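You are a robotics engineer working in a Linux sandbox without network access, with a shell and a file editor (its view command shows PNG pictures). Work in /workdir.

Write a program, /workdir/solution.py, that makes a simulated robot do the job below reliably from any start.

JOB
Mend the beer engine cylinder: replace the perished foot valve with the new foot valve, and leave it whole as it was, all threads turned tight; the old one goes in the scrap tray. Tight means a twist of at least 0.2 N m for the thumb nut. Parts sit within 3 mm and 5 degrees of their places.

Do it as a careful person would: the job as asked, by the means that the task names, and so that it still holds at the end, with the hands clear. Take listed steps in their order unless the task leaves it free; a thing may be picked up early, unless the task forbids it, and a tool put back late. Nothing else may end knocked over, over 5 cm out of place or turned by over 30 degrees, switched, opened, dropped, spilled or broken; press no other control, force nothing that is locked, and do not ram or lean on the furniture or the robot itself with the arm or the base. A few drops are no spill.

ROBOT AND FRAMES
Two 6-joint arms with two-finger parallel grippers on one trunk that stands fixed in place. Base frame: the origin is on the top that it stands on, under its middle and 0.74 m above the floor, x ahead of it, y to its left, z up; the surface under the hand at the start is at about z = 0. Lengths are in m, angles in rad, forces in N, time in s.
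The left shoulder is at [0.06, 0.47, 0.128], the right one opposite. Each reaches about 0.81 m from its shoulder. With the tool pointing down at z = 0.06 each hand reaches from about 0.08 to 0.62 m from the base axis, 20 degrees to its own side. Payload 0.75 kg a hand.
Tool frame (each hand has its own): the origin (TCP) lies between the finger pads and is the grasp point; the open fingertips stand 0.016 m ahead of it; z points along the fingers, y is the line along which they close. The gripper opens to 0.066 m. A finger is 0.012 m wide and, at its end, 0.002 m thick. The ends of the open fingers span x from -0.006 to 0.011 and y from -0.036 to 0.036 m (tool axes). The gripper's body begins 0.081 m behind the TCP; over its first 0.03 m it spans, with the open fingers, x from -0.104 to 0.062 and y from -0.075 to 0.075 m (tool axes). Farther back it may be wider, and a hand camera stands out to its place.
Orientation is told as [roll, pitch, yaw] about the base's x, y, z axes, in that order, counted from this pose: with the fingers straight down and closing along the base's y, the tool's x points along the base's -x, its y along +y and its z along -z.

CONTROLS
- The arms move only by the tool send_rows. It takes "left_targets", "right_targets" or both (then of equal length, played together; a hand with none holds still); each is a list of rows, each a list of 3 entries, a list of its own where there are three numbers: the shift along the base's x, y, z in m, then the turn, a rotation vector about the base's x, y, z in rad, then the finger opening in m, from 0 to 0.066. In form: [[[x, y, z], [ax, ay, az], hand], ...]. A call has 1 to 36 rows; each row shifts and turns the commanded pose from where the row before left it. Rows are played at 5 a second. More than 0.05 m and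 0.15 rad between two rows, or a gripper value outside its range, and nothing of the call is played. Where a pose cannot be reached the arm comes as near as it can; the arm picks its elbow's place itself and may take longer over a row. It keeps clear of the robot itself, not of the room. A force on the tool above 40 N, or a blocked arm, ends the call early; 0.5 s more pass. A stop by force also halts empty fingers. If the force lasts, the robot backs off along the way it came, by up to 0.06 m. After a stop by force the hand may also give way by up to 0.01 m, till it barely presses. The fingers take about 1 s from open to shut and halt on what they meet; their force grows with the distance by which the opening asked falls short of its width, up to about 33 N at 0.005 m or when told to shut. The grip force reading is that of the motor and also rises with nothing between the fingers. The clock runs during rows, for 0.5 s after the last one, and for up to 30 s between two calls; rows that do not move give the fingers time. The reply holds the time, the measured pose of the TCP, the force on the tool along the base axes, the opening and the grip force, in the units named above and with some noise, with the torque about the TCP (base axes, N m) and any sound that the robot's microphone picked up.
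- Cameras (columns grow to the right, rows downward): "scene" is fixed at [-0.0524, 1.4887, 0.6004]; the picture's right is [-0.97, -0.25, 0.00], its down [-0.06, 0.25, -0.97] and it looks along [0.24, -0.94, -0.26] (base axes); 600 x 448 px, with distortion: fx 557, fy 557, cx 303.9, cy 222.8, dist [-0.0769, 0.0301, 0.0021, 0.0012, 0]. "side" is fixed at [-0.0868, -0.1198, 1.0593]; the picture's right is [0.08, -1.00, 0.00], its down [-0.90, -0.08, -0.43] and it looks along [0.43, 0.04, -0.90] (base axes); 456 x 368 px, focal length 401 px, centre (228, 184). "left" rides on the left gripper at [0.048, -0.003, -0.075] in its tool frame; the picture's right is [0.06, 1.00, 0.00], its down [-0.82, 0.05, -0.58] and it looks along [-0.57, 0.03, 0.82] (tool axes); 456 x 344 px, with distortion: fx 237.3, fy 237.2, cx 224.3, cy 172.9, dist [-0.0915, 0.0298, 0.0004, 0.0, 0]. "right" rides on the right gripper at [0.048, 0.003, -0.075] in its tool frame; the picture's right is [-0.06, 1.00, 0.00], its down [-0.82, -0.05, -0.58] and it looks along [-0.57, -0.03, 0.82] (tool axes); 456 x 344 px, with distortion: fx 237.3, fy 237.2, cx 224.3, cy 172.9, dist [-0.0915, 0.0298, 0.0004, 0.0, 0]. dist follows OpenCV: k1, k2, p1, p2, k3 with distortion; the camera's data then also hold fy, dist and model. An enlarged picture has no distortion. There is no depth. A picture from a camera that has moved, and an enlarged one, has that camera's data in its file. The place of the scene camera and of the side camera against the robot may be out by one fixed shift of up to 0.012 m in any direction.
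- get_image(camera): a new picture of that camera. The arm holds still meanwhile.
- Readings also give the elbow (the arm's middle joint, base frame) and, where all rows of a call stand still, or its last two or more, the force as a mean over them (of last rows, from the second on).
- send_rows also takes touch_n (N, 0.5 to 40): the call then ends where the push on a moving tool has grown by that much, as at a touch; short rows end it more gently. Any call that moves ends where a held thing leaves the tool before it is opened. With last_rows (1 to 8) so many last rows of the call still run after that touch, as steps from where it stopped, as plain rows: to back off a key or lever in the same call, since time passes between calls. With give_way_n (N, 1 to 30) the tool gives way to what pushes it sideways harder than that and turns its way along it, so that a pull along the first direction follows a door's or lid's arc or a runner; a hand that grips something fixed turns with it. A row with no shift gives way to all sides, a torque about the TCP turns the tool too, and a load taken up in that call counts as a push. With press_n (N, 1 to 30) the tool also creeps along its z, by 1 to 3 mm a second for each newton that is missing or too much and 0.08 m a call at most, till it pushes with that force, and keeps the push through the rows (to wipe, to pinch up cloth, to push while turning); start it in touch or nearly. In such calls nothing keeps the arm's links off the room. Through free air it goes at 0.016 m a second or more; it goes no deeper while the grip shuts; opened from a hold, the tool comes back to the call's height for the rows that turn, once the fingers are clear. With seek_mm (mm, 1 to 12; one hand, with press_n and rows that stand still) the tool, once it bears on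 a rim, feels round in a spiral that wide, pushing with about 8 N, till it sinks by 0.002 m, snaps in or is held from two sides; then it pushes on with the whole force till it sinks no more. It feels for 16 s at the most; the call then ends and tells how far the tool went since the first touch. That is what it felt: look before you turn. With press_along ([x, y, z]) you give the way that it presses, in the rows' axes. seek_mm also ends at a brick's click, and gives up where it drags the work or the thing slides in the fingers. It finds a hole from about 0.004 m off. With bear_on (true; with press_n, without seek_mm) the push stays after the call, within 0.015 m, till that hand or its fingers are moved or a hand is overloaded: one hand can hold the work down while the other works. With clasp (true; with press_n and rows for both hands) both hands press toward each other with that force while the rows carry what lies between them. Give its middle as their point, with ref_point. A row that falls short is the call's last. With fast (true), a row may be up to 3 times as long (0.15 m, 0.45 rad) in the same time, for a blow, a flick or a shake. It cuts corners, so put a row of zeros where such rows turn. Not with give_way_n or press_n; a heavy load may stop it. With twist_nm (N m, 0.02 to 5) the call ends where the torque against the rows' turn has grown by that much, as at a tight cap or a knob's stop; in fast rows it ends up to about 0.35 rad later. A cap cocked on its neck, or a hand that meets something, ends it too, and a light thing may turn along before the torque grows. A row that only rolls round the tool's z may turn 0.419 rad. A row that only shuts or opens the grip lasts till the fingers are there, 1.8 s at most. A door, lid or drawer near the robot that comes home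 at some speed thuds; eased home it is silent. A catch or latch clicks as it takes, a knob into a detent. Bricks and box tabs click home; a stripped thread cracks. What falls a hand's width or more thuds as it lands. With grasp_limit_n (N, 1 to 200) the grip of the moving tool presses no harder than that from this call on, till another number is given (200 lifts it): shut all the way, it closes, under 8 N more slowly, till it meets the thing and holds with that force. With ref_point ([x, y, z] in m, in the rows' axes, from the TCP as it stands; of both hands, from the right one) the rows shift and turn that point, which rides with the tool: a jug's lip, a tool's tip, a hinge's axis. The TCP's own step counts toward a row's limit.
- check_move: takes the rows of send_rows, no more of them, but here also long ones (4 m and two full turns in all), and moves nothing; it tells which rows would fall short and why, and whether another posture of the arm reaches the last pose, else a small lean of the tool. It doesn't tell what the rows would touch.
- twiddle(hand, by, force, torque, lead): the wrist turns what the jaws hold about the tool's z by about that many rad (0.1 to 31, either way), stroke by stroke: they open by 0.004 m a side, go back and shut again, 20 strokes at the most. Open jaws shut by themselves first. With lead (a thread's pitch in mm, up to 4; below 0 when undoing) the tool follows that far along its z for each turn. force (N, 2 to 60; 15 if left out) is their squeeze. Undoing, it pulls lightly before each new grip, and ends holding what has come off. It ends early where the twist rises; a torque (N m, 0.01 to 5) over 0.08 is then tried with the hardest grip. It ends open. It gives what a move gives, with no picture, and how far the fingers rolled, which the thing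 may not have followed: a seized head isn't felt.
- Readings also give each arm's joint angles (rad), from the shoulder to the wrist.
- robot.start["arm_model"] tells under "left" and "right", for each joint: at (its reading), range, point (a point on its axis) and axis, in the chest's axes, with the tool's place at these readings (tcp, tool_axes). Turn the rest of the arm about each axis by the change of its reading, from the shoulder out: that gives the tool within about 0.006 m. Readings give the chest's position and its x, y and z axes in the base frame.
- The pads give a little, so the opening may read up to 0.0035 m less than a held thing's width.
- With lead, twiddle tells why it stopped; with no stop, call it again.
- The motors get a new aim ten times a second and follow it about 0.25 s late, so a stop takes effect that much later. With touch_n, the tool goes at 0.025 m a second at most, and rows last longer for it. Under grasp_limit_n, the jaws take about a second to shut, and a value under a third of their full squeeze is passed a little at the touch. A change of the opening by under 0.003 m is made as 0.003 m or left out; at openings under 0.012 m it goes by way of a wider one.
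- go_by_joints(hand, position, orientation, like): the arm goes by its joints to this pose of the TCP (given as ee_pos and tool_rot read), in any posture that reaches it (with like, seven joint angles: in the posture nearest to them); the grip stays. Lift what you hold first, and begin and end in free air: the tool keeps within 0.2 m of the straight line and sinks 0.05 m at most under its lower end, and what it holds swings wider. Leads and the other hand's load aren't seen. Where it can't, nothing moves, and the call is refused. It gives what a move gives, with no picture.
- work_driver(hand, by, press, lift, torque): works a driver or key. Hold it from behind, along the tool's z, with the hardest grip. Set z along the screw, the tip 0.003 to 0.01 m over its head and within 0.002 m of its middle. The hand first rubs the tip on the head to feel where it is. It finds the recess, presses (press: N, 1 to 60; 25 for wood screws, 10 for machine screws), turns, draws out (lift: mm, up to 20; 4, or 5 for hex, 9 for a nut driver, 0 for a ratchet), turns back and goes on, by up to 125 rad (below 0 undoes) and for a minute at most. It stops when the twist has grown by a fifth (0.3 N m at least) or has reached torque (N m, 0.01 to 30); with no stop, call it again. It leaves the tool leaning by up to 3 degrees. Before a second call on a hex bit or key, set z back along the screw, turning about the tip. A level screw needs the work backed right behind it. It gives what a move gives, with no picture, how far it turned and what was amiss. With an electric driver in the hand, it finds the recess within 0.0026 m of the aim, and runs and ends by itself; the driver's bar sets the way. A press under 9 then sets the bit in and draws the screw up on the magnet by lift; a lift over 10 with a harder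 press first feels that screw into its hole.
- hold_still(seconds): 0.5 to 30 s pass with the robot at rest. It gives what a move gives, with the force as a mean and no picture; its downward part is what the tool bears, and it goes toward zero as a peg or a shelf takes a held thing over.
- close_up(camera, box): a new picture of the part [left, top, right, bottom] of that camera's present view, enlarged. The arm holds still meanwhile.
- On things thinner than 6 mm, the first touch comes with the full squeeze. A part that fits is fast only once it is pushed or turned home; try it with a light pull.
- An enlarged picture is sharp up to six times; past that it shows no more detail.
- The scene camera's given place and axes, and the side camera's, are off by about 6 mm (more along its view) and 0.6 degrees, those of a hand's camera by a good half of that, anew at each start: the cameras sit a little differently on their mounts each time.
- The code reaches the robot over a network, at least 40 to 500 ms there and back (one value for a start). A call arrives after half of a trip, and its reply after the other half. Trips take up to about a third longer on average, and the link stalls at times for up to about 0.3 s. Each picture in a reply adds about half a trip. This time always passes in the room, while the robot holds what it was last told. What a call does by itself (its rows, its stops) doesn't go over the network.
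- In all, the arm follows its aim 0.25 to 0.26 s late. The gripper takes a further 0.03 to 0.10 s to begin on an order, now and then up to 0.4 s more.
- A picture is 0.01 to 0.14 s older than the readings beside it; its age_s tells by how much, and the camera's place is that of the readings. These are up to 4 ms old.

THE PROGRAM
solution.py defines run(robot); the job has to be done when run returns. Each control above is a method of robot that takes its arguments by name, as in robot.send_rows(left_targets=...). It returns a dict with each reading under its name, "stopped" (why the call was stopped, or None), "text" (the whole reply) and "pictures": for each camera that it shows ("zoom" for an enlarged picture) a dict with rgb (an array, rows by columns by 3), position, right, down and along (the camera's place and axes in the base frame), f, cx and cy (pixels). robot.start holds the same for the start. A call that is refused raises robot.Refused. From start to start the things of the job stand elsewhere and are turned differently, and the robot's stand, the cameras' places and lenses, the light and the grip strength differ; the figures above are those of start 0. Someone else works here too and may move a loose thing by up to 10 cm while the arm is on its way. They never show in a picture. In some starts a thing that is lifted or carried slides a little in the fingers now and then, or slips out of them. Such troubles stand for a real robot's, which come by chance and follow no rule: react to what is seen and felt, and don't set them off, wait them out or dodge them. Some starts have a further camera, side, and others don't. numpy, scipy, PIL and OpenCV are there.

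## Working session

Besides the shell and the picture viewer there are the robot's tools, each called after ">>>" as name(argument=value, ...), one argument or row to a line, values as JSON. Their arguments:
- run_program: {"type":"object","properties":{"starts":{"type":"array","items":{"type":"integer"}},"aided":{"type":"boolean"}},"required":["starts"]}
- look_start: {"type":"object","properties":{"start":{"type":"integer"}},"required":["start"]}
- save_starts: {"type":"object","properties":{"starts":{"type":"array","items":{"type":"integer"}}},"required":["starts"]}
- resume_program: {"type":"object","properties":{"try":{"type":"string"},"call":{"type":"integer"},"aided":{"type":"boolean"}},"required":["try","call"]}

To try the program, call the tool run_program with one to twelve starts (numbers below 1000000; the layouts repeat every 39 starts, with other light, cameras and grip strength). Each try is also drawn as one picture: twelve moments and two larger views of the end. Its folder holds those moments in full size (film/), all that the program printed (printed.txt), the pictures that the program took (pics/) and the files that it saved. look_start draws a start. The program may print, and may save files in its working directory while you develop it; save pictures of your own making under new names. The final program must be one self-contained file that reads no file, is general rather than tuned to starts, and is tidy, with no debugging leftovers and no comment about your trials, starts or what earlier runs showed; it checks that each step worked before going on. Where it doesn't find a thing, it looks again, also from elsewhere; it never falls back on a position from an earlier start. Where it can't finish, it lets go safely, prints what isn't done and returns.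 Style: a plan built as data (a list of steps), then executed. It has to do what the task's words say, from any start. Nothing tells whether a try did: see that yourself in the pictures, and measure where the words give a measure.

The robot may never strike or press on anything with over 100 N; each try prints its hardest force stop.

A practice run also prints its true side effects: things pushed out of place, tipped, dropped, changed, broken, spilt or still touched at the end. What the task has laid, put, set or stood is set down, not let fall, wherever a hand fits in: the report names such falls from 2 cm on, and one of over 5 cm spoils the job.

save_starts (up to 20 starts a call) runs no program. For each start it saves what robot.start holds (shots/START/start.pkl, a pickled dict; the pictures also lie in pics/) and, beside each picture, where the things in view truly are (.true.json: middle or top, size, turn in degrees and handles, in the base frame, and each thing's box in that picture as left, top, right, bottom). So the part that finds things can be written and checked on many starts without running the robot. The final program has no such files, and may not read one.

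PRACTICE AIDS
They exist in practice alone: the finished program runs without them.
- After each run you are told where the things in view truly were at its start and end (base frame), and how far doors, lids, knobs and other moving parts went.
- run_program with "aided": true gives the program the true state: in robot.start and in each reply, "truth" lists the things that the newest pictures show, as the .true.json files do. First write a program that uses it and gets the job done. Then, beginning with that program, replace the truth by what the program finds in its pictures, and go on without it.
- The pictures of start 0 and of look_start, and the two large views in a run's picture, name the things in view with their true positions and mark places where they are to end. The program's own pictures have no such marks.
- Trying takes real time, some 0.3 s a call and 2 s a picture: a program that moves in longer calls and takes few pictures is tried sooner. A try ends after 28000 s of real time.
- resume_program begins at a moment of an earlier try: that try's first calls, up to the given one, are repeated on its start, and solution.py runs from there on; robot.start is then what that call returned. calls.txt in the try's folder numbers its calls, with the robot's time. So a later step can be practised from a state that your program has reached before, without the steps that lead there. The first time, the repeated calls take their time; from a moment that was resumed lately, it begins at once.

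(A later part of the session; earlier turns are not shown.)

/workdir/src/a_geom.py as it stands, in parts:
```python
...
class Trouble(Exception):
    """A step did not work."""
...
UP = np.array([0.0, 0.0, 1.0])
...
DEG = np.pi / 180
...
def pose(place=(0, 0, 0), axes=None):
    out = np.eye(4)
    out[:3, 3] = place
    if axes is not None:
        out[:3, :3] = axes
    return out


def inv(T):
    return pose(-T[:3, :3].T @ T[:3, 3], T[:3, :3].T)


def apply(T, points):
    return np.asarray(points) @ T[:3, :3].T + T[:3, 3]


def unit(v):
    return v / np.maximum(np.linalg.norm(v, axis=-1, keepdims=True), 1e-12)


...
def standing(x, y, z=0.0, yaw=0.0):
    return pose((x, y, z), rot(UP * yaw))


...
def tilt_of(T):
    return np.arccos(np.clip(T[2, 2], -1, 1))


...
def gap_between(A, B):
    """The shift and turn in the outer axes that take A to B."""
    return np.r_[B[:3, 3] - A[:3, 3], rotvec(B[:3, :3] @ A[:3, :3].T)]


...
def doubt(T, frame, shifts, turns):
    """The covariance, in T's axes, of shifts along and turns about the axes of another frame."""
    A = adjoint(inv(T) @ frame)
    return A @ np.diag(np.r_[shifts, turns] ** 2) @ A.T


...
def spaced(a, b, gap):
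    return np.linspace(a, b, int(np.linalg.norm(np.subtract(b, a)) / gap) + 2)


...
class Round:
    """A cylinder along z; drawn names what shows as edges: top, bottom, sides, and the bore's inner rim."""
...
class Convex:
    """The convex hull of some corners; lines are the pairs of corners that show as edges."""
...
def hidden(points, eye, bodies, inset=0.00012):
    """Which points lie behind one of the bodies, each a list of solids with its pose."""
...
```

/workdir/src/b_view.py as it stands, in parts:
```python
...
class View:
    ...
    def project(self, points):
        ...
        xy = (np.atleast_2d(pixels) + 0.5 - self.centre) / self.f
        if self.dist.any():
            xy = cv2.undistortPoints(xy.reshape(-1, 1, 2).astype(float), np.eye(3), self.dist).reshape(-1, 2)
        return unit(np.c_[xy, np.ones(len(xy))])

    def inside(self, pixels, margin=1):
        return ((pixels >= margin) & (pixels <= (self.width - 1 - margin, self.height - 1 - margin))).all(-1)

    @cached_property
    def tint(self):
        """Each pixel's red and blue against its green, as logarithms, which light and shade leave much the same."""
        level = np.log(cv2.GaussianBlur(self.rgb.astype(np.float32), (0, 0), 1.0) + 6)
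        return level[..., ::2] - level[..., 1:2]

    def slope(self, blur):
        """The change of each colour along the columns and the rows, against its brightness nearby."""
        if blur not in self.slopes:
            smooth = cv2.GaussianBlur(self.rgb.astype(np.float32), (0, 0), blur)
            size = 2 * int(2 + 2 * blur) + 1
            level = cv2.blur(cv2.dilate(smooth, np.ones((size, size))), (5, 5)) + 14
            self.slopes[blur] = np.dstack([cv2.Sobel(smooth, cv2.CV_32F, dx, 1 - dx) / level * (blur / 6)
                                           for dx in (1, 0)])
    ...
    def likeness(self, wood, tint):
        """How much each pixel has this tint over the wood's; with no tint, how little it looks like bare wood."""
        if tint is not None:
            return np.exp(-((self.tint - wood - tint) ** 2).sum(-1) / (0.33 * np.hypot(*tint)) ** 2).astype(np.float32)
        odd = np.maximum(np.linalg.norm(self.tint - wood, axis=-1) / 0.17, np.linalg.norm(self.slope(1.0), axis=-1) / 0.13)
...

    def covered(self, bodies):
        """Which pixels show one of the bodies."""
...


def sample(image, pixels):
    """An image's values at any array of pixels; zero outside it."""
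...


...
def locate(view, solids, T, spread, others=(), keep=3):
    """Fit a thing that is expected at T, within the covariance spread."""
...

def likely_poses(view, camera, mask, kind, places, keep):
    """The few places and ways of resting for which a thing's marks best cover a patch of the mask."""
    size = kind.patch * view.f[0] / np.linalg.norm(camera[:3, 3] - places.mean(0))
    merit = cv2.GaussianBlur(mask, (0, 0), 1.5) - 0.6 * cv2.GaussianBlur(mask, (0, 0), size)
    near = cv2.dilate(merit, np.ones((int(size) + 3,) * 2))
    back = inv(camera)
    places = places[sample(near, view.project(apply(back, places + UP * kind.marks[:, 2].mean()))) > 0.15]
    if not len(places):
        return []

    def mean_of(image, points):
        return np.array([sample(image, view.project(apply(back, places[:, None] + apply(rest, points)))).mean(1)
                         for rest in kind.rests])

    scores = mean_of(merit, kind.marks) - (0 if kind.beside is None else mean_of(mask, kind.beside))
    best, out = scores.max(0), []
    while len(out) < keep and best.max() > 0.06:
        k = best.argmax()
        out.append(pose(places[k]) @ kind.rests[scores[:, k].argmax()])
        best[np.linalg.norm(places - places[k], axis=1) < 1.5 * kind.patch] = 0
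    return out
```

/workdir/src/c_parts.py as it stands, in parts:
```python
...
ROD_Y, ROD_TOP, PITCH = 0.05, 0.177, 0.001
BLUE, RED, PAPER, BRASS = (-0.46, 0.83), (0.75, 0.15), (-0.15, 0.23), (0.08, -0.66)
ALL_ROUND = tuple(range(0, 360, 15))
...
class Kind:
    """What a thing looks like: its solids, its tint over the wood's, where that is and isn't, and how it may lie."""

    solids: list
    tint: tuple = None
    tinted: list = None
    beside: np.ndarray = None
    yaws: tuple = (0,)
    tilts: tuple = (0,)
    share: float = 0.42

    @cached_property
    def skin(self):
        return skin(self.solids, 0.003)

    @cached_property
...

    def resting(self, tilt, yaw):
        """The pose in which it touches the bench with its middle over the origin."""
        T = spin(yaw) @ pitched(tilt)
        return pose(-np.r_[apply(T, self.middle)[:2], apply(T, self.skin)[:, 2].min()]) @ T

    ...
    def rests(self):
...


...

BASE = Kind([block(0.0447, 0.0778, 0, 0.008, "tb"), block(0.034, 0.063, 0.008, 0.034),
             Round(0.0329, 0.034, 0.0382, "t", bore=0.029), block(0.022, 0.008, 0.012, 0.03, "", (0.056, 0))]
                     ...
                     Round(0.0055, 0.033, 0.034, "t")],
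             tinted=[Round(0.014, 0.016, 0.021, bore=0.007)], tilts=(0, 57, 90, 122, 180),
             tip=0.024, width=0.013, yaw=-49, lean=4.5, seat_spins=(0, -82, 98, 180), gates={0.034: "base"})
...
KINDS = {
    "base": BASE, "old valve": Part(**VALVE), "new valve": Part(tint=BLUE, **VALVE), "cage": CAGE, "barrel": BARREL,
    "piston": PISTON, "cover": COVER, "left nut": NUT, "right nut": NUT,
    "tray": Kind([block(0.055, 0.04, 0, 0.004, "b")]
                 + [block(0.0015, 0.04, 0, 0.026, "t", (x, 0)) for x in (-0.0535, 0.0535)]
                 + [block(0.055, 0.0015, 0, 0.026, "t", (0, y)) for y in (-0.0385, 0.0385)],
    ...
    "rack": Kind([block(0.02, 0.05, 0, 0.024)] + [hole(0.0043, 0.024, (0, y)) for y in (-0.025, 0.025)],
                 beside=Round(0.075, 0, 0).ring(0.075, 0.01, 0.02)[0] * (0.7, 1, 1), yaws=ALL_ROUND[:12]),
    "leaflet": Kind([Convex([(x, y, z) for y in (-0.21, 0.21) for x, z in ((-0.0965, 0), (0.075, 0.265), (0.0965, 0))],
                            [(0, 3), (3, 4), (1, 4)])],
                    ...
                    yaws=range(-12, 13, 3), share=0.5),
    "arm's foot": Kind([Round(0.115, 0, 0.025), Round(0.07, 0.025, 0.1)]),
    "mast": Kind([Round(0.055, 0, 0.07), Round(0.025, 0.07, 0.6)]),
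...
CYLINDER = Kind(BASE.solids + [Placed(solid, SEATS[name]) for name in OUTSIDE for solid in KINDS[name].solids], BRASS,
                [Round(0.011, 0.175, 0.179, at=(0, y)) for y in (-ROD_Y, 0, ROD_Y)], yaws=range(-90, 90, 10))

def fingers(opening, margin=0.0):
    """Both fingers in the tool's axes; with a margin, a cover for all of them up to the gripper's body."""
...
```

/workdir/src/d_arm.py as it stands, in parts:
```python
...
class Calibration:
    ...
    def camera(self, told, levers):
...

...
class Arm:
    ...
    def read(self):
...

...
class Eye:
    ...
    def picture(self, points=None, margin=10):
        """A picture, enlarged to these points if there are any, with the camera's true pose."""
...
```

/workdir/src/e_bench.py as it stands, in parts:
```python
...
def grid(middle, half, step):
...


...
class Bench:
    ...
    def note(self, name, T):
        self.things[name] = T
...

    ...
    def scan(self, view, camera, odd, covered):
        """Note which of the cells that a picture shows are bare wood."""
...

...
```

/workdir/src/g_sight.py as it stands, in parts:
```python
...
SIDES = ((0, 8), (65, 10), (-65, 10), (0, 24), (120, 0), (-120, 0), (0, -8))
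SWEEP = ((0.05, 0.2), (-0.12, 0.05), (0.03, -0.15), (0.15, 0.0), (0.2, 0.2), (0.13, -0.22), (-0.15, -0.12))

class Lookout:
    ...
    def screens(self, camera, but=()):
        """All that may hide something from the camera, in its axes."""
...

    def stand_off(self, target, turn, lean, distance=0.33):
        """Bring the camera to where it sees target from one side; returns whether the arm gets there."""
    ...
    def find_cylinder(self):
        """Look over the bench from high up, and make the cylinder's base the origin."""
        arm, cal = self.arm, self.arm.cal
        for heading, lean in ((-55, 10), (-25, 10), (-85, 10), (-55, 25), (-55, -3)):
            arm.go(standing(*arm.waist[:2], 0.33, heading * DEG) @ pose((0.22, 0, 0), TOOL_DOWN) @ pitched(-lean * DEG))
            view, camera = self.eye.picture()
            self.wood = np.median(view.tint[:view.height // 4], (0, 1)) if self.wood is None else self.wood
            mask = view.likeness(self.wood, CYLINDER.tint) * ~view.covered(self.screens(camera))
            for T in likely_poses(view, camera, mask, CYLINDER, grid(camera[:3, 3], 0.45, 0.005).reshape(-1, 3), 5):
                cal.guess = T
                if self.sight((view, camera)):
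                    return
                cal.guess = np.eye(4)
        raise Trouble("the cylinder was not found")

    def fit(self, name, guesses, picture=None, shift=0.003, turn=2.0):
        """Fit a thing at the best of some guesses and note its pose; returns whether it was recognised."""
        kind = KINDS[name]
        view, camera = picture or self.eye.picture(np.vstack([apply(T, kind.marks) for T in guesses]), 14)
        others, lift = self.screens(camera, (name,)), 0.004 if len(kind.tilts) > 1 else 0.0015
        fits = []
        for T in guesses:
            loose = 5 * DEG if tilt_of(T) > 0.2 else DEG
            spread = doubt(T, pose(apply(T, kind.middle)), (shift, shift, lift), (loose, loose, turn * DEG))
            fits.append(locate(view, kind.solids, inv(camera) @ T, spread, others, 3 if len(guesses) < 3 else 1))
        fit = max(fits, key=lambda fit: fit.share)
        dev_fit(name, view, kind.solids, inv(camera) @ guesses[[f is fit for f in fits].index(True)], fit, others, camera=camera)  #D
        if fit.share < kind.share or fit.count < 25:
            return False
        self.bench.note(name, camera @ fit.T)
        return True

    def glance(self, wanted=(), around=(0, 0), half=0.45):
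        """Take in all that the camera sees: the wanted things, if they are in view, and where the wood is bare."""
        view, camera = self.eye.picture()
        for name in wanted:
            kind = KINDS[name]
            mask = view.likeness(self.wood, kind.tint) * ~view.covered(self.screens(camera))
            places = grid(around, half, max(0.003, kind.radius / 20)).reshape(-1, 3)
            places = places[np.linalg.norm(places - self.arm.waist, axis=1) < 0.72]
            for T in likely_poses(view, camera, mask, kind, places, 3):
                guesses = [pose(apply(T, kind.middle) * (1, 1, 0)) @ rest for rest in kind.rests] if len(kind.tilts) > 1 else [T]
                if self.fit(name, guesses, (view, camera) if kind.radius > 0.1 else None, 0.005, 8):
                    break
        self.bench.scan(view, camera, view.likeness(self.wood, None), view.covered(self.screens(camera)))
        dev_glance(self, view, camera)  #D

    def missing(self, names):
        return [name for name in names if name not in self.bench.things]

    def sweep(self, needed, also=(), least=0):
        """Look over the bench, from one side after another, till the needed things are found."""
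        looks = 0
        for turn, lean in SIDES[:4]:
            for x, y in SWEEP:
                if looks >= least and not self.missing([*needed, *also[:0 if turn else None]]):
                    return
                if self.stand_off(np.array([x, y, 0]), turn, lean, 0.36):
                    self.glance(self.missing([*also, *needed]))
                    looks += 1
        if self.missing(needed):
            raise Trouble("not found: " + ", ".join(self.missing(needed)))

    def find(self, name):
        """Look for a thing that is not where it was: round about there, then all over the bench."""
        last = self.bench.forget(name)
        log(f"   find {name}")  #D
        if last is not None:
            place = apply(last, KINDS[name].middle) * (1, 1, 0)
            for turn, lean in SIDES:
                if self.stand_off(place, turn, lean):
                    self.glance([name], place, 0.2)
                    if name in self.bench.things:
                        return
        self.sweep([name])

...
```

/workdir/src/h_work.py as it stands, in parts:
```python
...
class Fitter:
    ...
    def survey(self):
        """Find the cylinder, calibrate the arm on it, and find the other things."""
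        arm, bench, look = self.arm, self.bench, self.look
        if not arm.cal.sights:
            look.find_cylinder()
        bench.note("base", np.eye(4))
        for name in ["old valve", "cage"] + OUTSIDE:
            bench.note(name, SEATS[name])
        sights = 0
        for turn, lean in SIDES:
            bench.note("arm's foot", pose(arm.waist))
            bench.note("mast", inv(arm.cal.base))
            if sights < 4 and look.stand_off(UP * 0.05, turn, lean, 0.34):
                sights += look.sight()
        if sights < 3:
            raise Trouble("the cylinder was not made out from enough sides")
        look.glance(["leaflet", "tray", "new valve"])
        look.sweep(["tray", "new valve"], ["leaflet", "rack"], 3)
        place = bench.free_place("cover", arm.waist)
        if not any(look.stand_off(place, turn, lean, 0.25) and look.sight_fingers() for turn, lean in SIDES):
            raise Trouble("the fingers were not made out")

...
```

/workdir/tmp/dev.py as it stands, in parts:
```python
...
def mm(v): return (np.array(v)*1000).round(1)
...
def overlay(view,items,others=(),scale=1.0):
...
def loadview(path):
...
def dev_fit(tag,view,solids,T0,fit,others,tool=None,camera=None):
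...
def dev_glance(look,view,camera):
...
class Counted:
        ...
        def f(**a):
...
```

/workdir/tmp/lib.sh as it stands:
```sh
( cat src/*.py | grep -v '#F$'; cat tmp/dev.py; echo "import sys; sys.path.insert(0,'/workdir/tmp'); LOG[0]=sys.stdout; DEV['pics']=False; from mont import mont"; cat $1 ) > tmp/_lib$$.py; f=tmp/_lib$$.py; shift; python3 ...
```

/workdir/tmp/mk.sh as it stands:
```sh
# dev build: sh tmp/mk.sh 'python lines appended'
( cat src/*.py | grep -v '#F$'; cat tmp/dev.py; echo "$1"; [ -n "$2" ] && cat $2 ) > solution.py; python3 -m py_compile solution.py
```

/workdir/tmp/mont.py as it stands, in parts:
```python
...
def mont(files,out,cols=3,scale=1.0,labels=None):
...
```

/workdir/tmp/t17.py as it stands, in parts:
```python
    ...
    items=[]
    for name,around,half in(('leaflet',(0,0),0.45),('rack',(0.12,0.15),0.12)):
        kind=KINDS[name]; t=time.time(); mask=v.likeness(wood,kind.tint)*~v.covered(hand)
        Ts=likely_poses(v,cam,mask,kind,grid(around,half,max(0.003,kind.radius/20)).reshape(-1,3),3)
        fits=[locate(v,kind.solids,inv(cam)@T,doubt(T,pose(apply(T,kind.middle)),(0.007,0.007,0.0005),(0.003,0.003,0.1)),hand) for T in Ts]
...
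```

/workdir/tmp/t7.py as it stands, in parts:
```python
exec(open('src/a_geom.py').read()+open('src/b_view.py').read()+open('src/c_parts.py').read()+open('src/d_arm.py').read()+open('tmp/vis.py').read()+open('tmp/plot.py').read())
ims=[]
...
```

```bash
cd /workdir && python3 - <<'E'
p='src/c_parts.py'; s=open(p).read()
a=s.index('    "leaflet": Kind('); b=s.index('    "arm\'s foot"')
s=s[:a]+'''    "leaflet": Kind([Convex([(x, y, z) for y in (-0.213, 0.213) for x, z in ((-0.0965, 0), (0.052, 0.266), (0.0965, 0))],
                            [(0, 3), (3, 4), (1, 4)])],
                    PAPER, rim_of_leaflet(0.012), rim_of_leaflet(-0.012), yaws=range(-12, 13, 2), share=0.6),
'''+s[b:]
s=s.replace('''BASE = Kind(''','''def rim_of_leaflet(inset):
    """Points on the leaflet's face along its foot and its left edge, so far inside them."""
    corner, slope = np.array([-0.0965, 0.213 - inset, 0]), unit(np.array([0.1485, 0, 0.266]))
    return np.vstack([spaced(corner + slope * inset, corner + way, 0.015) for way in (slope * inset - (0, 0.3, 0), slope * 0.28)])


BASE = Kind(''',1)
s=s.replace('''    tinted: list = None
    beside: np.ndarray = None
''','''    tinted: np.ndarray = None
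    beside: np.ndarray = None
    patch: float = None
''')
a=s.index('    @cached_property\n    def patch'); b=s.index('    def resting')
s=s[:a]+'''    @cached_property
    def marks(self):
        points = skin(self.solids, self.radius / 5) if self.tinted is None else self.tinted
        return points[::len(points) // 60 + 1]

'''+s[b:]
s=s.replace("tinted=[Round(0.014, 0.016, 0.021, bore=0.007)]","tinted=skin([Round(0.014, 0.016, 0.021, bore=0.007)], 0.003)")
s=s.replace("[Round(0.011, 0.175, 0.179, at=(0, y)) for y in (-ROD_Y, 0, ROD_Y)], yaws=range(-90, 90, 10))","skin([Round(0.011, 0.175, 0.179, at=(0, y)) for y in (-ROD_Y, 0, ROD_Y)], 0.003),\n                patch=0.011, yaws=range(-90, 90, 10))")
open(p,'w').write(s)
p='src/b_view.py'; s=open(p).read()
a=s.index('def likely_poses')
s=s[:a]+'''def likely_poses(view, camera, mask, shown, kind, places, keep):
    """The few places and ways of resting for which a thing's marks best cover a patch of the mask, where it is shown."""
    patch, back, shown = kind.patch or kind.radius, inv(camera), shown.astype(np.float32)
    size = patch * view.f[0] / np.linalg.norm(camera[:3, 3] - places.mean(0))
    mask = cv2.GaussianBlur(mask * shown, (0, 0), 1.2)
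    merit = mask - (0.6 * cv2.GaussianBlur(mask, (0, 0), size) if kind.beside is None else 0)
    near = cv2.dilate(merit, np.ones((int(size) + 3,) * 2))
    places = places[sample(near, view.project(apply(back, places + UP * kind.marks[:, 2].mean()))) > 0.15]
    if not len(places):
        return []

    def mean_of(image, points, rest):
        sums = sample(np.dstack([image * shown, shown]), view.project(apply(back, places[:, None] + apply(rest, points))))
        return sums[..., 0].mean(1) / (0.15 + 0.85 * sums[..., 1].mean(1))

    scores = np.array([mean_of(merit, kind.marks, rest) - (0 if kind.beside is None else mean_of(mask, kind.beside, rest))
                       for rest in kind.rests])
    best, out = scores.max(0), []
    while len(out) < keep and best.max() > 0.06:
        k = best.argmax()
        out.append(pose(places[k]) @ kind.rests[scores[:, k].argmax()])
        best[np.linalg.norm(places - places[k], axis=1) < min(1.5 * patch, 0.04)] = 0
    return out


'''
open(p,'w').write(s)
p='src/g_sight.py'; s=open(p).read()
s=s.replace('''            mask = view.likeness(self.wood, CYLINDER.tint) * ~view.covered(self.screens(camera))
            for T in likely_poses(view, camera, mask, CYLINDER, grid(camera[:3, 3], 0.45, 0.005).reshape(-1, 3), 5):''','''            mask, shown = view.likeness(self.wood, CYLINDER.tint), ~view.covered(self.screens(camera))
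            for T in likely_poses(view, camera, mask, shown, CYLINDER, grid(camera[:3, 3], 0.45, 0.005).reshape(-1, 3), 5):''')
s=s.replace('''            mask = view.likeness(self.wood, kind.tint) * ~view.covered(self.screens(camera))
''','''            mask, shown = view.likeness(self.wood, kind.tint), ~view.covered(self.screens(camera))
''').replace("likely_poses(view, camera, mask, kind, places, 3)","likely_poses(view, camera, mask, shown, kind, places, 3)").replace("kind.radius / 20","kind.radius / 25")
open(p,'w').write(s)
p='tmp/t17.py'; s=open(p).read()
s=s.replace("mask=v.likeness(wood,kind.tint)*~v.covered(hand)","mask=v.likeness(wood,kind.tint)").replace("likely_poses(v,cam,mask,kind","likely_poses(v,cam,mask,~v.covered(hand),kind").replace("radius/20","radius/25").replace("'leaflet',(0,0),0.45","'leaflet',(0,0),0.45")
open(p,'w').write(s)
E
sh tmp/lib.sh tmp/t17.py | cut -c1-170
```

```text
1 leaflet [(298.3, -57.1, -6.0)] [(314.9, -57.0, 0.6, -0.6, 0.97, 55), (335.9, -60.0, -0.1, -0.5, 0.8, 57), (409.5, -69.8, -0.0, -0.6, 0.66, 39)] 1.3
1 rack [(36.0, 33.0, 135.0)] [(23.2, 53.2, -0.0, 143.9, 0.41, 45), (31.9, 70.7, 0.0, 44.9, 0.24, 63), (156.6, 198.3, -0.0, -0.1, 0.84, 81)] 1.1
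5 leaflet [(326.3, -1.0, -2.0)] [(330.5, -5.3, 0.0, 0.6, 0.91, 34), (356.0, -8.5, -0.1, 0.9, 0.87, 33), (328.6, -5.6, 0.2, 0.2, 0.9, 34)] 1.1
5 rack [(27.0, 48.0, 90.0)] [(23.3, 48.6, -0.0, 91.0, 0.4, 37), (57.1, 33.8, 0.0, 152.7, 0.3, 53), (164.4, 195.3, 0.0, 169.1, 0.49, 64)] 1.0
11 leaflet [(326.3, 27.0, -4.0)] [(336.5, 30.0, 0.0, -0.8, 0.96, 38), (337.9, 30.2, -0.2, -0.4, 0.96, 38), (440.9, 25.5, 0.1, -0.8, 0.67, 33)] 1.0
11 rack [(27.0, 51.0, 90.0)] [(21.8, 50.5, -0.0, 90.6, 0.32, 38), (155.3, 200.3, 0.0, 167.9, 0.43, 68), (59.6, 68.7, -0.0, 145.2, 0.21, 65)] 1.1
18 leaflet [(307.6, -19.7, 0.0)] [(274.6, -14.8, -0.3, 4.5, 0.46, 76), (321.9, -24.0, 0.8, 3.5, 0.93, 64), (423.0, -41.1, 0.0, 3.9, 0.67, 35)] 1.1
18 rack [(27.0, 54.0, 75.0)] [(14.8, 77.7, -0.1, 84.1, 0.33, 41), (27.3, 36.1, -0.0, -0.5, 0.45, 40), (157.9, 197.5, -0.0, 0.1, 0.85, 81)] 1.0
19 leaflet [(335.7, -75.9, -10.0)] [(333.1, -83.1, -0.0, -15.6, 0.81, 28), (404.4, -109.5, -0.0, -15.5, 0.85, 25), (468.4, -134.0, 0.2, -16.2, 0.82, 22)] 1.0
19 rack [(153.0, 207.0, 135.0)] [(175.5, 190.5, 0.1, 138.4, 0.41, 64), (101.4, 64.1, 0.1, 175.1, 0.46, 12), (217.3, 125.2, -0.1, 160.5, 0.47, 39)] 1.0
21 leaflet [(298.3, 8.3, 0.0)] [(306.7, 5.1, 0.0, 2.1, 0.95, 50), (308.4, 5.3, -0.3, 2.4, 0.95, 50), (415.9, -8.2, 0.0, 1.9, 0.7, 36)] 1.1
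21 rack [(27.0, 51.0, 90.0)] [(19.2, 49.6, -0.0, 91.2, 0.29, 41), (156.8, 196.8, -0.0, 0.1, 0.84, 79), (97.6, 30.0, 0.1, 92.6, 0.23, 44)] 1.0
```

```bash
cd /workdir && python3 - <<'E'
p='src/g_sight.py'; s=open(p).read()
a=s.index('    def fit(self, name'); b=s.index('    def missing')
s=s[:a]+'''    def fit(self, name, guesses, picture=None, shift=0.003, turn=2.0):
        """Fit a thing at the best of some guesses and note its pose; returns whether it was recognised."""
        kind = KINDS[name]
        view, camera = picture or self.eye.picture(np.vstack([apply(T, kind.skin[::11]) for T in guesses]), 12)
        others, fits = self.screens(camera, (name,)), []
        for T in guesses:
            lift, lean = (0.004, 5 * DEG if tilt_of(T) > 0.2 else DEG) if isinstance(kind, Part) else (0.0006, 0.2 * DEG)
            spread = doubt(T, pose(apply(T, kind.marks.mean(0))), (shift, shift, lift), (lean, lean, turn * DEG))
            fits.append(locate(view, kind.solids, inv(camera) @ T, spread, others, 3 if len(guesses) < 3 else 1))
        fit = max(fits, key=lambda fit: fit.share * fit.count / (fit.count + 20))
        dev_fit(name, view, kind.solids, inv(camera) @ guesses[[f is fit for f in fits].index(True)], fit, others, camera=camera)  #D
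        if fit.share < kind.share or fit.count < 30:
            return False
        self.bench.note(name, camera @ fit.T)
        return True

    def glance(self, wanted=(), around=(0, 0), half=0.45):
        """Take in all that the camera sees: the wanted things, if they are in view, and where the wood is bare."""
        view, camera = self.eye.picture()
        for name in wanted:
            kind = KINDS[name]
            mask, shown = view.likeness(self.wood, kind.tint), ~view.covered(self.screens(camera))
            places = grid(around, half, max(0.003, kind.radius / 25)).reshape(-1, 3)
            places = places[np.linalg.norm(places - self.arm.waist, axis=1) < 0.72]
            for T in likely_poses(view, camera, mask, shown, kind, places, 3):
                shifts = [apply(T, kind.marks.mean(0)) - apply(rest, kind.marks.mean(0)) for rest in kind.rests]
                guesses = [pose(shift * (1, 1, 0)) @ rest for shift, rest in zip(shifts, kind.rests)]
                if self.fit(name, guesses, (view, camera) if kind.radius > 0.1 else None, 0.006, 6):
                    break
        self.bench.scan(view, camera, view.likeness(self.wood, None), view.covered(self.screens(camera)))
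        dev_glance(self, view, camera)  #D

'''+s[b:]
a=s.index('    def sweep'); b=s.index('    def find(self')
s=s[:a]+'''    def sweep(self, needed, least=0):
        """Look over the bench, from one side after another, till the needed things are found."""
        looks = 0
        for turn, lean in SIDES[:4]:
            for x, y in SWEEP:
                if looks >= least and not self.missing(needed):
                    return
                if self.stand_off(np.array([x, y, 0]), turn, lean + 6, 0.36):
                    self.glance(self.missing(needed))
                    looks += 1
        if self.missing(needed):
            raise Trouble("not found: " + ", ".join(self.missing(needed)))

'''+s[b:]
s=s.replace("SWEEP = ((0.05, 0.2), (-0.12, 0.05), (0.03, -0.15), (0.15, 0.0), (0.2, 0.2), (0.13, -0.22), (-0.15, -0.12))","SWEEP = ((0.18, 0.2), (0.0, 0.2), (-0.12, 0.05), (0.03, -0.15), (0.15, 0.0), (0.13, -0.22), (-0.15, -0.12))")
open(p,'w').write(s)
p='src/h_work.py'; s=open(p).read()
s=s.replace('''        look.glance(["leaflet", "tray", "new valve"])
        look.sweep(["tray", "new valve"], ["leaflet", "rack"], 3)
''','''        look.sweep(["leaflet", "tray", "new valve"], 4)
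''')
open(p,'w').write(s)
p='src/c_parts.py'; s=open(p).read()
s=s.replace("yaws=range(-12, 13, 2), share=0.6)","yaws=range(-12, 13, 3), share=0.75)")
s=s.replace("(0.7, 1, 1), yaws=ALL_ROUND[:12])","(0.7, 1, 1), yaws=ALL_ROUND[:12], share=0.6)")
open(p,'w').write(s)
E
sh tmp/mk.sh 'LAST=1' && echo ok
cat > tmp/cmp.py <<'E'
import sys,pickle,json,glob,numpy as np
def truths(k):
    out={}
    for f in sorted(glob.glob(f'/workdir/shots/{k%39}/pics/*.true.json')):
        j=json.load(open(f))
        for t in (j if isinstance(j,list) else j['things']): out.setdefault(t['name'],[]).append(t)
    return out
if __name__=='__main__':
    t=truths(int(sys.argv[1]))
    for n in ('foot valve','scrap tray','top cover','leaflet'): print(n,t.get(n,[None])[-1])
E
python3 tmp/cmp.py 5
```

```text
ok
foot valve {'name': 'foot valve', 'centre': [0.518, 0.295, 0.014], 'size': [0.028, 0.028, 0.034], 'yaw': 65.0, 'tilt': 121, 'foot_top_z': [-0.012, 0.039], 'box': [254, 110, 267, 122]}
scrap tray {'name': 'scrap tray', 'top': [0.358, 0.018, 0.004], 'size': [0.104, 0.074], 'yaw': -74.0}
top cover {'name': 'top cover', 'centre': [0.295, 0.164, 0.165], 'size': [0.126, 0.058, 0.032], 'yaw': -96.0, 'tilt': 0, 'foot_top_z': [0.149, 0.181], 'box': [192, 168, 250, 236]}
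leaflet {'name': 'leaflet', 'centre': [0.555, -0.387, 0.133], 'size': [0.42, 0.193, 0.265], 'yaw': -96.0, 'tilt': 0, 'foot_top_z': [0.0, 0.265], 'box': [381, 233, 456, 368]}
```

>>> run_program(
  starts=[19,5,7,30],
)

```text
start 19: the program ran to its end; ended at 47 s after 23 calls; force stops 0; side effects: none; picture: runs/021_start19/film.png
truly, at the start (base frame, m): foot valve middle [0.514, 0.365, 0.025], turned 24.0 degrees; valve cage middle [0.322, 0.144, 0.047], turned -93.0 degrees; steel barrel middle [0.322, 0.144, 0.097], turned -93.0 degrees; piston middle [0.322, 0.144, 0.136], turned -93.0 degrees; top cover middle [0.322, 0.144, 0.165], turned -93.0 degrees; thumb nut middle [0.325, 0.194, 0.172], turned -93.0 degrees; thumb nut middle [0.32, 0.094, 0.172], turned -93.0 degrees; scrap tray top [0.296, -0.021, 0.004], turned 10.0 degrees; coil spring middle [0.318, -0.257, 0.037], turned 87.0 degrees; tasting glass middle [0.327, -0.663, 0.035], turned 87.0 degrees; valve spindle middle [0.376, -0.26, 0.043], turned 87.0 degrees; tasting glass middle [0.239, -0.658, 0.035], turned 87.0 degrees; tasting glass middle [0.415, -0.667, 0.035], turned 87.0 degrees; leaflet middle [0.612, -0.393, 0.133], turned -93.0 degrees; sealing ring middle [0.321, -0.199, 0.033], turned 87.0 degrees; measure badge middle [0.379, -0.204, 0.022], turned -93.0 degrees
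truly, at the end (base frame, m): foot valve middle [0.514, 0.365, 0.025], turned 24.0 degrees; steel barrel middle [0.322, 0.144, 0.097], turned -93.0 degrees; piston middle [0.322, 0.144, 0.136], turned -93.0 degrees; top cover middle [0.322, 0.144, 0.165], turned -93.0 degrees; thumb nut middle [0.325, 0.194, 0.172], turned -93.0 degrees; thumb nut middle [0.32, 0.094, 0.172], turned -93.0 degrees; scrap tray top [0.296, -0.021, 0.004], turned 10.0 degrees; coil spring middle [0.318, -0.257, 0.037], turned 87.0 degrees; tasting glass middle [0.327, -0.663, 0.035], turned 87.0 degrees; valve spindle middle [0.376, -0.26, 0.043], turned 87.0 degrees; tasting glass middle [0.239, -0.658, 0.035], turned 87.0 degrees; tasting glass middle [0.415, -0.667, 0.035], turned 87.0 degrees; leaflet middle [0.612, -0.393, 0.133], turned -93.0 degrees; sealing ring middle [0.321, -0.199, 0.033], turned 87.0 degrees; measure badge middle [0.379, -0.204, 0.022], turned -93.0 degrees; red miniature middle [0.409, -0.752, 0.053], turned -93.0 degrees

start 5: the program ran to its end; ended at 62 s after 25 calls; force stops 0; side effects: none; picture: runs/021_start5/film.png
truly, at the start (base frame, m): foot valve middle [0.518, 0.295, 0.014], turned 65.0 degrees; steel barrel middle [0.295, 0.164, 0.097], turned -96.0 degrees; piston middle [0.295, 0.164, 0.136], turned -96.0 degrees; top cover middle [0.295, 0.164, 0.165], turned -96.0 degrees; thumb nut middle [0.3, 0.214, 0.172], turned -96.0 degrees; thumb nut middle [0.29, 0.115, 0.172], turned -96.0 degrees; scrap tray top [0.358, 0.018, 0.004], turned -74.0 degrees; leaflet middle [0.555, -0.387, 0.133], turned -96.0 degrees; tasting glass middle [0.343, -0.651, 0.035], turned 84.0 degrees; tasting glass middle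 [0.255, -0.641, 0.035], turned 84.0 degrees; valve spindle middle [0.326, -0.241, 0.043], turned 84.0 degrees; coil spring middle [0.268, -0.235, 0.037], turned 84.0 degrees; red miniature middle [0.332, -0.735, 0.053], turned -96.0 degrees; tasting glass middle [0.168, -0.632, 0.035], turned 84.0 degrees; measure badge middle [0.332, -0.186, 0.022], turned -96.0 degrees; sealing ring middle [0.275, -0.177, 0.033], turned 84.0 degrees
truly, at the end (base frame, m): foot valve middle [0.518, 0.295, 0.014], turned 65.0 degrees; steel barrel middle [0.295, 0.164, 0.097], turned -96.0 degrees; piston middle [0.295, 0.164, 0.136], turned -96.0 degrees; top cover middle [0.295, 0.164, 0.165], turned -96.0 degrees; thumb nut middle [0.3, 0.214, 0.172], turned -96.0 degrees; thumb nut middle [0.29, 0.115, 0.172], turned -96.0 degrees; scrap tray top [0.358, 0.018, 0.004], turned -74.0 degrees; leaflet middle [0.555, -0.387, 0.133], turned -96.0 degrees; tasting glass middle [0.343, -0.651, 0.035], turned 84.0 degrees; tasting glass middle [0.255, -0.641, 0.035], turned 84.0 degrees; valve spindle middle [0.326, -0.241, 0.043], turned 84.0 degrees; coil spring middle [0.268, -0.235, 0.037], turned 84.0 degrees; red miniature middle [0.332, -0.735, 0.053], turned -96.0 degrees; tasting glass middle [0.168, -0.632, 0.035], turned 84.0 degrees; measure badge middle [0.332, -0.186, 0.022], turned -96.0 degrees; sealing ring middle [0.275, -0.177, 0.033], turned 84.0 degrees

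start 7: the program ran to its end; ended at 59 s after 26 calls; force stops 0; side effects: none; picture: runs/021_start7/film.png
truly, at the start (base frame, m): foot valve middle [0.122, 0.229, 0.017], turned 5.0 degrees; valve cage middle [0.297, 0.19, 0.047], turned -85.0 degrees; steel barrel middle [0.297, 0.19, 0.097], turned -85.0 degrees; piston middle [0.297, 0.19, 0.136], turned -85.0 degrees; top cover middle [0.297, 0.19, 0.165], turned -85.0 degrees; thumb nut middle [0.292, 0.24, 0.172], turned -85.0 degrees; thumb nut middle [0.301, 0.14, 0.172], turned -85.0 degrees; scrap tray top [0.428, 0.021, 0.004], turned 143.0 degrees; tasting glass middle [0.329, -0.615, 0.035], turned 95.0 degrees; tasting glass middle [0.416, -0.607, 0.035], turned 95.0 degrees; tasting glass middle [0.504, -0.599, 0.035], turned 95.0 degrees; coil spring middle [0.349, -0.207, 0.037], turned 95.0 degrees; valve spindle middle [0.407, -0.201, 0.043], turned 95.0 degrees; leaflet middle [0.601, 0.266, 0.133], turned -88.0 degrees; red miniature middle [0.511, -0.684, 0.053], turned -85.0 degrees; sealing ring middle [0.344, -0.149, 0.033], turned 95.0 degrees
truly, at the end (base frame, m): foot valve middle [0.122, 0.229, 0.017], turned 5.0 degrees; steel barrel middle [0.297, 0.19, 0.097], turned -85.0 degrees; piston middle [0.297, 0.19, 0.136], turned -85.0 degrees; top cover middle [0.297, 0.19, 0.165], turned -85.0 degrees; thumb nut middle [0.292, 0.24, 0.172], turned -85.0 degrees; thumb nut middle [0.301, 0.14, 0.172], turned -85.0 degrees; scrap tray top [0.428, 0.021, 0.004], turned 143.0 degrees; tasting glass middle [0.329, -0.615, 0.035], turned 95.0 degrees; tasting glass middle [0.416, -0.607, 0.035], turned 95.0 degrees; tasting glass middle [0.504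, -0.599, 0.035], turned 95.0 degrees; coil spring middle [0.349, -0.207, 0.037], turned 95.0 degrees; leaflet middle [0.601, 0.266, 0.133], turned -88.0 degrees; valve spindle middle [0.407, -0.201, 0.043], turned 95.0 degrees; red miniature middle [0.511, -0.684, 0.053], turned -85.0 degrees; sealing ring middle [0.344, -0.149, 0.033], turned 95.0 degrees; blue miniature middle [0.517, -0.75, 0.053], turned -85.0 degrees

start 30: the program ran to its end; ended at 53 s after 23 calls; force stops 0; side effects: none; picture: runs/021_start30/film.png
truly, at the start (base frame, m): foot valve middle [0.311, 0.119, 0.017], turned -21.0 degrees; valve cage middle [0.204, 0.173, 0.047], turned -84.0 degrees; steel barrel middle [0.204, 0.173, 0.097], turned -84.0 degrees; piston middle [0.204, 0.173, 0.136], turned -84.0 degrees; top cover middle [0.204, 0.173, 0.165], turned -84.0 degrees; thumb nut middle [0.2, 0.223, 0.172], turned -84.0 degrees; thumb nut middle [0.209, 0.124, 0.172], turned -84.0 degrees; scrap tray top [0.251, -0.043, 0.004], turned -122.0 degrees; tasting glass middle [0.33, -0.623, 0.035], turned 96.0 degrees; tasting glass middle [0.243, -0.632, 0.035], turned 96.0 degrees; tasting glass middle [0.418, -0.615, 0.035], turned 96.0 degrees; valve spindle middle [0.318, -0.218, 0.043], turned 96.0 degrees; red miniature middle [0.425, -0.699, 0.053], turned -84.0 degrees; coil spring middle [0.26, -0.223, 0.037], turned 96.0 degrees; leaflet middle [0.524, 0.171, 0.133], turned -84.0 degrees; leaflet middle [0.572, -0.313, 0.133], turned -84.0 degrees
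truly, at the end (base frame, m): foot valve middle [0.311, 0.119, 0.017], turned -21.0 degrees; valve cage middle [0.204, 0.173, 0.047], turned -84.0 degrees; steel barrel middle [0.204, 0.173, 0.097], turned -84.0 degrees; piston middle [0.204, 0.173, 0.136], turned -84.0 degrees; top cover middle [0.204, 0.173, 0.165], turned -84.0 degrees; thumb nut middle [0.2, 0.223, 0.172], turned -84.0 degrees; thumb nut middle [0.209, 0.124, 0.172], turned -84.0 degrees; scrap tray top [0.251, -0.043, 0.004], turned -122.0 degrees; tasting glass middle [0.33, -0.623, 0.035], turned 96.0 degrees; tasting glass middle [0.243, -0.632, 0.035], turned 96.0 degrees; tasting glass middle [0.418, -0.615, 0.035], turned 96.0 degrees; valve spindle middle [0.318, -0.218, 0.043], turned 96.0 degrees; red miniature middle [0.425, -0.699, 0.053], turned -84.0 degrees; coil spring middle [0.26, -0.223, 0.037], turned 96.0 degrees; leaflet middle [0.572, -0.313, 0.133], turned -84.0 degrees; scrap tray middle [0.251, -0.043, 0.013], turned -122.0 degrees
```

```bash
cd /workdir && for k in 19 5 7 30; do echo == $k; grep -v "glance\|_sight\]" runs/021_start$k/log.txt | sed 's/ d \[[^]]*\] \[[^]]*\]//' | cut -c1-120; cat runs/021_start$k/printed.txt; done; python3 tmp/mont.py tmp/m.png 4 0.7 $(for k in 19 5 7 30; do ls runs/021_start$k/*leaflet.jpg | tail -1; ls runs/021_start$k/*tray.jpg | tail -1;  ls runs/021_start$k/*valve.jpg | tail -1; ls runs/021_start$k/*glance.jpg | tail -1; done)
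```

```text
== 19
STEP 0 find the things t=0 call 0 cpu 1
  [006_leaflet] share 0.97 n 80 at [255.  -54.2   1.4] tilt 0.2 yaw -15.7
  [007_tray] share 0.30 n 192 at [262.4 426.1  -0.1] tilt 0.1 yaw 134.0
  [008_new_valve] share 0.76 n 178 at [180.7 229.4   6.7] tilt 0.9 yaw 0.1
  [013_fingers] share 0.97 n 169 
STEP 1 stand the new valve upright t=47 call 23 cpu 19
== 5
STEP 0 find the things t=0 call 0 cpu 1
  [006_leaflet] share 0.94 n 75 at [328.1  -3.7   2.6] tilt 0.4 yaw 0.5
  [007_tray] share 0.11 n 86 at [ 146.2 -118.4   -0. ] tilt 0.0 yaw 112.6
  [008_tray] share 0.25 n 96 at [ 57.3 -72.4   0.1] tilt 0.0 yaw 117.7
  [009_tray] share 0.37 n 173 at [240.5 399.1   0.1] tilt 0.1 yaw 134.5
  [010_new_valve] share 0.74 n 136 at [198.3 151.7  22.1] tilt 122.9 yaw 180.0
  [015_fingers] share 0.96 n 167 
STEP 1 stand the new valve upright t=61 call 25 cpu 22
== 7
STEP 0 find the things t=0 call 0 cpu 1
  [006_leaflet] share 0.98 n 96 at [315.4  44.1   0.3] tilt 0.1 yaw -3.5
  [007_tray] share 0.24 n 25 at [ 209.3 -190.5    0.1] tilt 0.0 yaw 25.0
  [008_tray] share 0.27 n 254 at [246.5 421.7   0. ] tilt 0.0 yaw 27.7
  [009_tray] share 0.39 n 21 at [ 176.5 -235.     0.5] tilt 0.1 yaw 71.8
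  [011_tray] share 0.31 n 246 at [166.5 445.1   0.1] tilt 0.0 yaw 31.6
  [012_new_valve] share 0.76 n 146 at [-170.3   53.5    0.3] tilt 0.7 yaw -0.0
  [016_fingers] share 0.97 n 169 
STEP 1 stand the new valve upright t=58 call 26 cpu 24
== 30
STEP 0 find the things t=0 call 0 cpu 1
  [006_leaflet] share 0.97 n 66 at [323.9 -36.    0.9] tilt 0.1 yaw 0.7
  [007_tray] share 0.33 n 226 at [135.8 466.7   0.1] tilt 0.0 yaw 132.7
  [008_new_valve] share 0.68 n 125 at [102.2 -67.3  -0.9] tilt 1.3 yaw 0.0
  [013_fingers] share 0.96 n 172 
STEP 1 stand the new valve upright t=52 call 23 cpu 18
```

View /workdir/tmp/m.png

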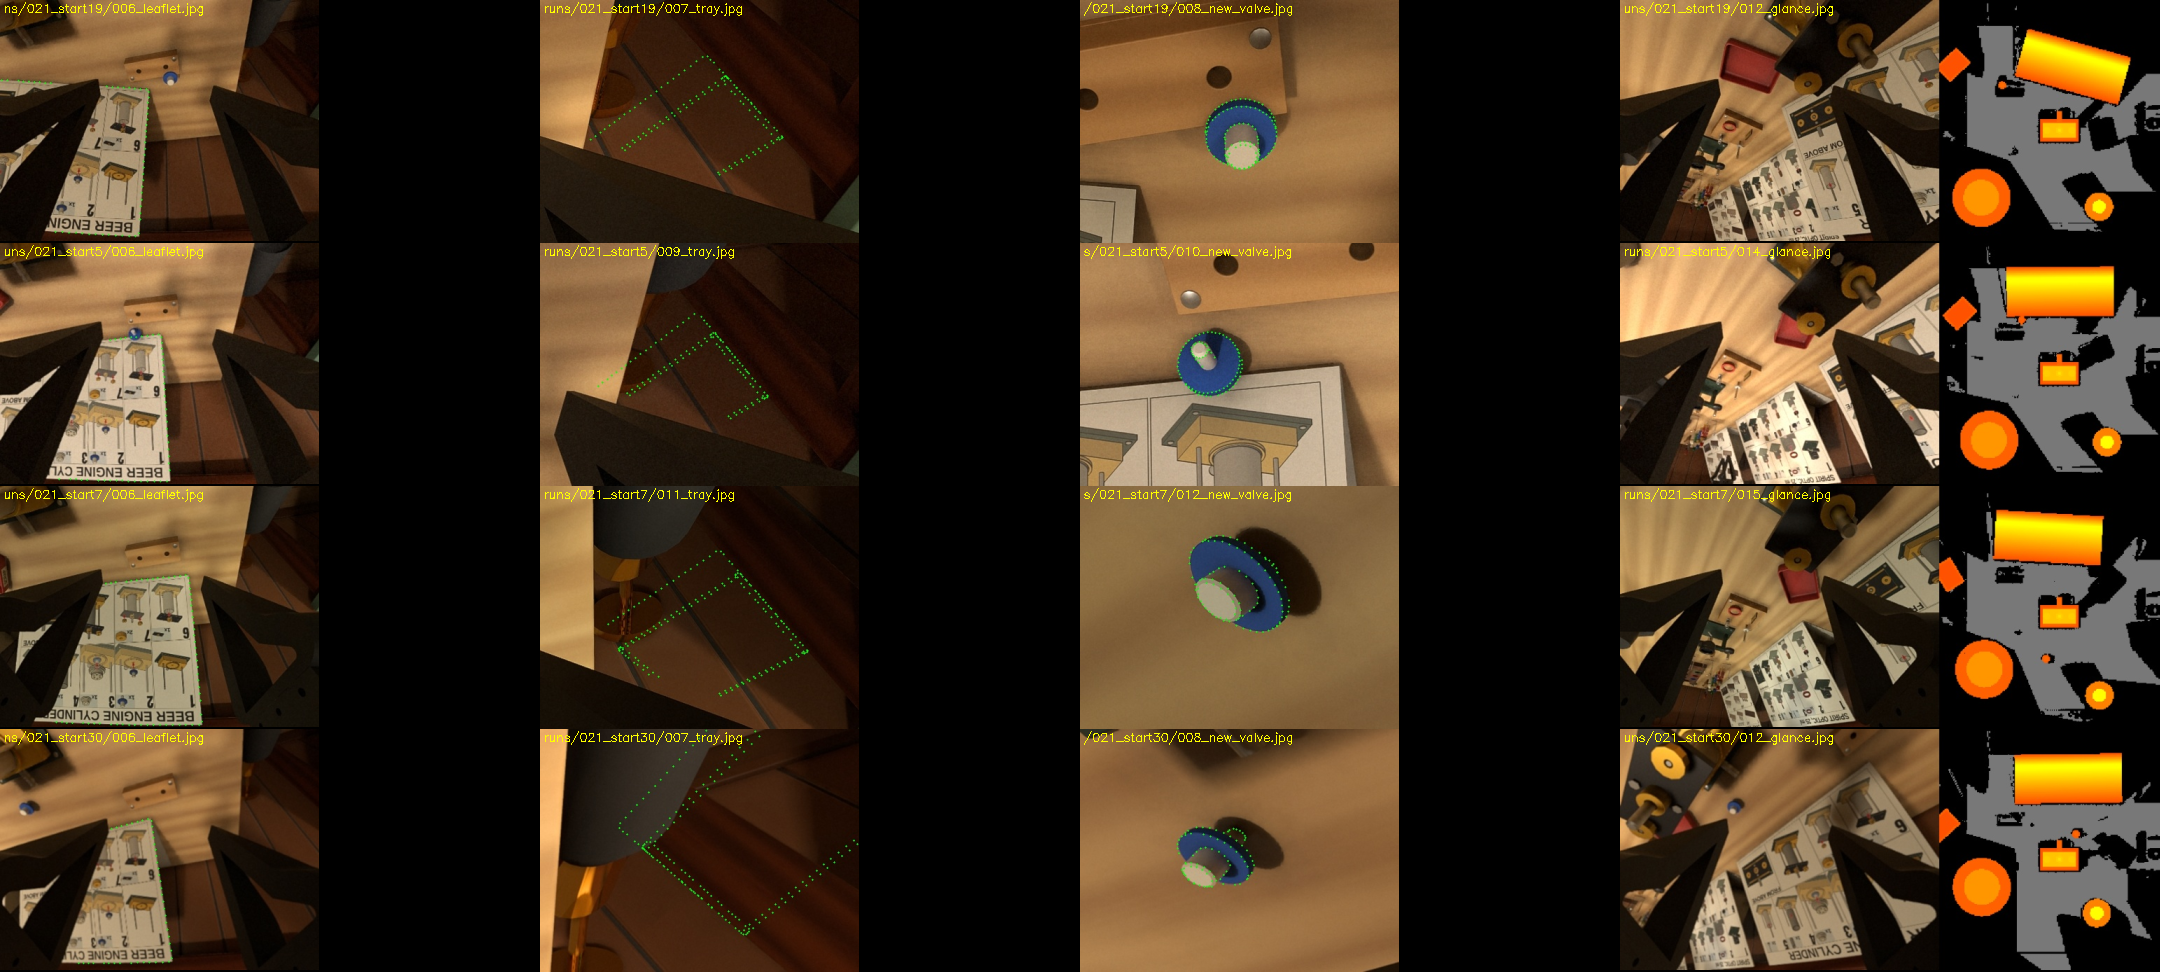

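```bash
cd /workdir && cat > tmp/t19.py <<'E'
import glob
ims=[]
K=KINDS['tray']
for run,pat,W,tr in (('020_start0','004_sight',(0.3,0.162,-4),(0.414,0.114,49)),('020_start0','008_tray',(0.3,0.162,-4),(0.414,0.114,49)),('021_start19','004_sight',(0.322,0.144,-3),(0.296,-0.021,10)),('021_start19','012_glance',(0.322,0.144,-3),(0.296,-0.021,10)),('021_start7','015_glance',(0.297,0.19,5),(0.428,0.021,143)),('021_start30','004_sight',(0.204,0.173,6),(0.251,-0.043,-122))):
    v,e=loadview(f'runs/{run}/{pat}.pkl'); cam=e['camera'] if e['camera'] is not None else inv(e['T'])
    T=inv(standing(W[0],W[1],0,W[2]*DEG))@standing(tr[0],tr[1],0,tr[2]*DEG)
    o=[(fingers(e['opening'],0.0007),inv(e['mount'])),(CYLINDER.solids,inv(cam))]
    f=locate(v,K.solids,inv(cam)@T,doubt(T,T,(0.003,0.003,0.0006),(0.003,0.003,0.03)),o)
    P=apply(f.T,K.marks); px=v.project(P); ok=v.inside(px)&~hidden(P,np.zeros(3),o)
    print(run,pat,round(f.share,2),f.count,mm(gap_between(T,cam@f.T)[:3]),ok.sum(),sample(v.likeness(e['wood'],RED),px)[ok].mean().round(2),np.median(sample(v.tint,px)[ok]-e['wood'],0))
    c=v.project(f.T[:3,3])[0]; r=int(0.085*v.f[0]/np.linalg.norm(f.T[:3,3])); s=220/r
    im=overlay(v,[(K.solids,f.T)],o,s); c=(c*s).astype(int); im=np.pad(im,((220,220),(220,220),(0,0)))[max(c[1],0):c[1]+440,max(c[0],0):c[0]+440]; ims.append(cv2.convertScaleAbs(im,alpha=1.5))
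for f in sorted(glob.glob('runs/021*/*tray.pkl')):
    v,e=loadview(f); px=v.project(apply(e['T'],K.marks)); ok=v.inside(px); print(f[-24:],sample(v.likeness(e['wood'],RED),px)[ok].mean().round(2),np.median(sample(v.tint,px)[ok]-e['wood'],0))
mont(ims,'tmp/m.png',3,1)
E
sh tmp/lib.sh tmp/t19.py
```

```text
020_start0 004_sight 0.57 226 [-0.2  1.1 -0. ] 52 0.48 [0.7394 0.1239]
020_start0 008_tray 0.44 183 [-0.8  1.1 -0.1] 24 0.49 [0.9011 0.0864]
021_start19 004_sight 0.57 81 [-0.1 -1.5  0.1] 20 0.35 [0.514  0.0729]
021_start19 012_glance 0.51 125 [1.4 0.8 0.2] 47 0.46 [0.725  0.1093]
021_start7 015_glance 0.59 84 [-0.1 -0.5 -0.1] 38 0.42 [0.6827 0.0687]
021_start30 004_sight 0.45 96 [-0.7  3.6 -0. ] 23 0.17 [0.3482 0.0434]
021_start19/007_tray.pkl 0.0 [ 0.2223 -0.1477]
021_start30/007_tray.pkl 0.01 [ 0.383  -0.2854]
/021_start5/007_tray.pkl 0.04 [ 0.0177 -0.0182]
/021_start5/008_tray.pkl 0.09 [ 0.0664 -0.0103]
/021_start5/009_tray.pkl 0.0 [ 0.2215 -0.148 ]
/021_start7/007_tray.pkl 0.01 [0.0853 0.0031]
/021_start7/008_tray.pkl 0.02 [ 0.29   -0.2039]
/021_start7/009_tray.pkl 0.08 [ 0.0918 -0.0244]
/021_start7/011_tray.pkl 0.01 [ 0.3178 -0.2323]
```

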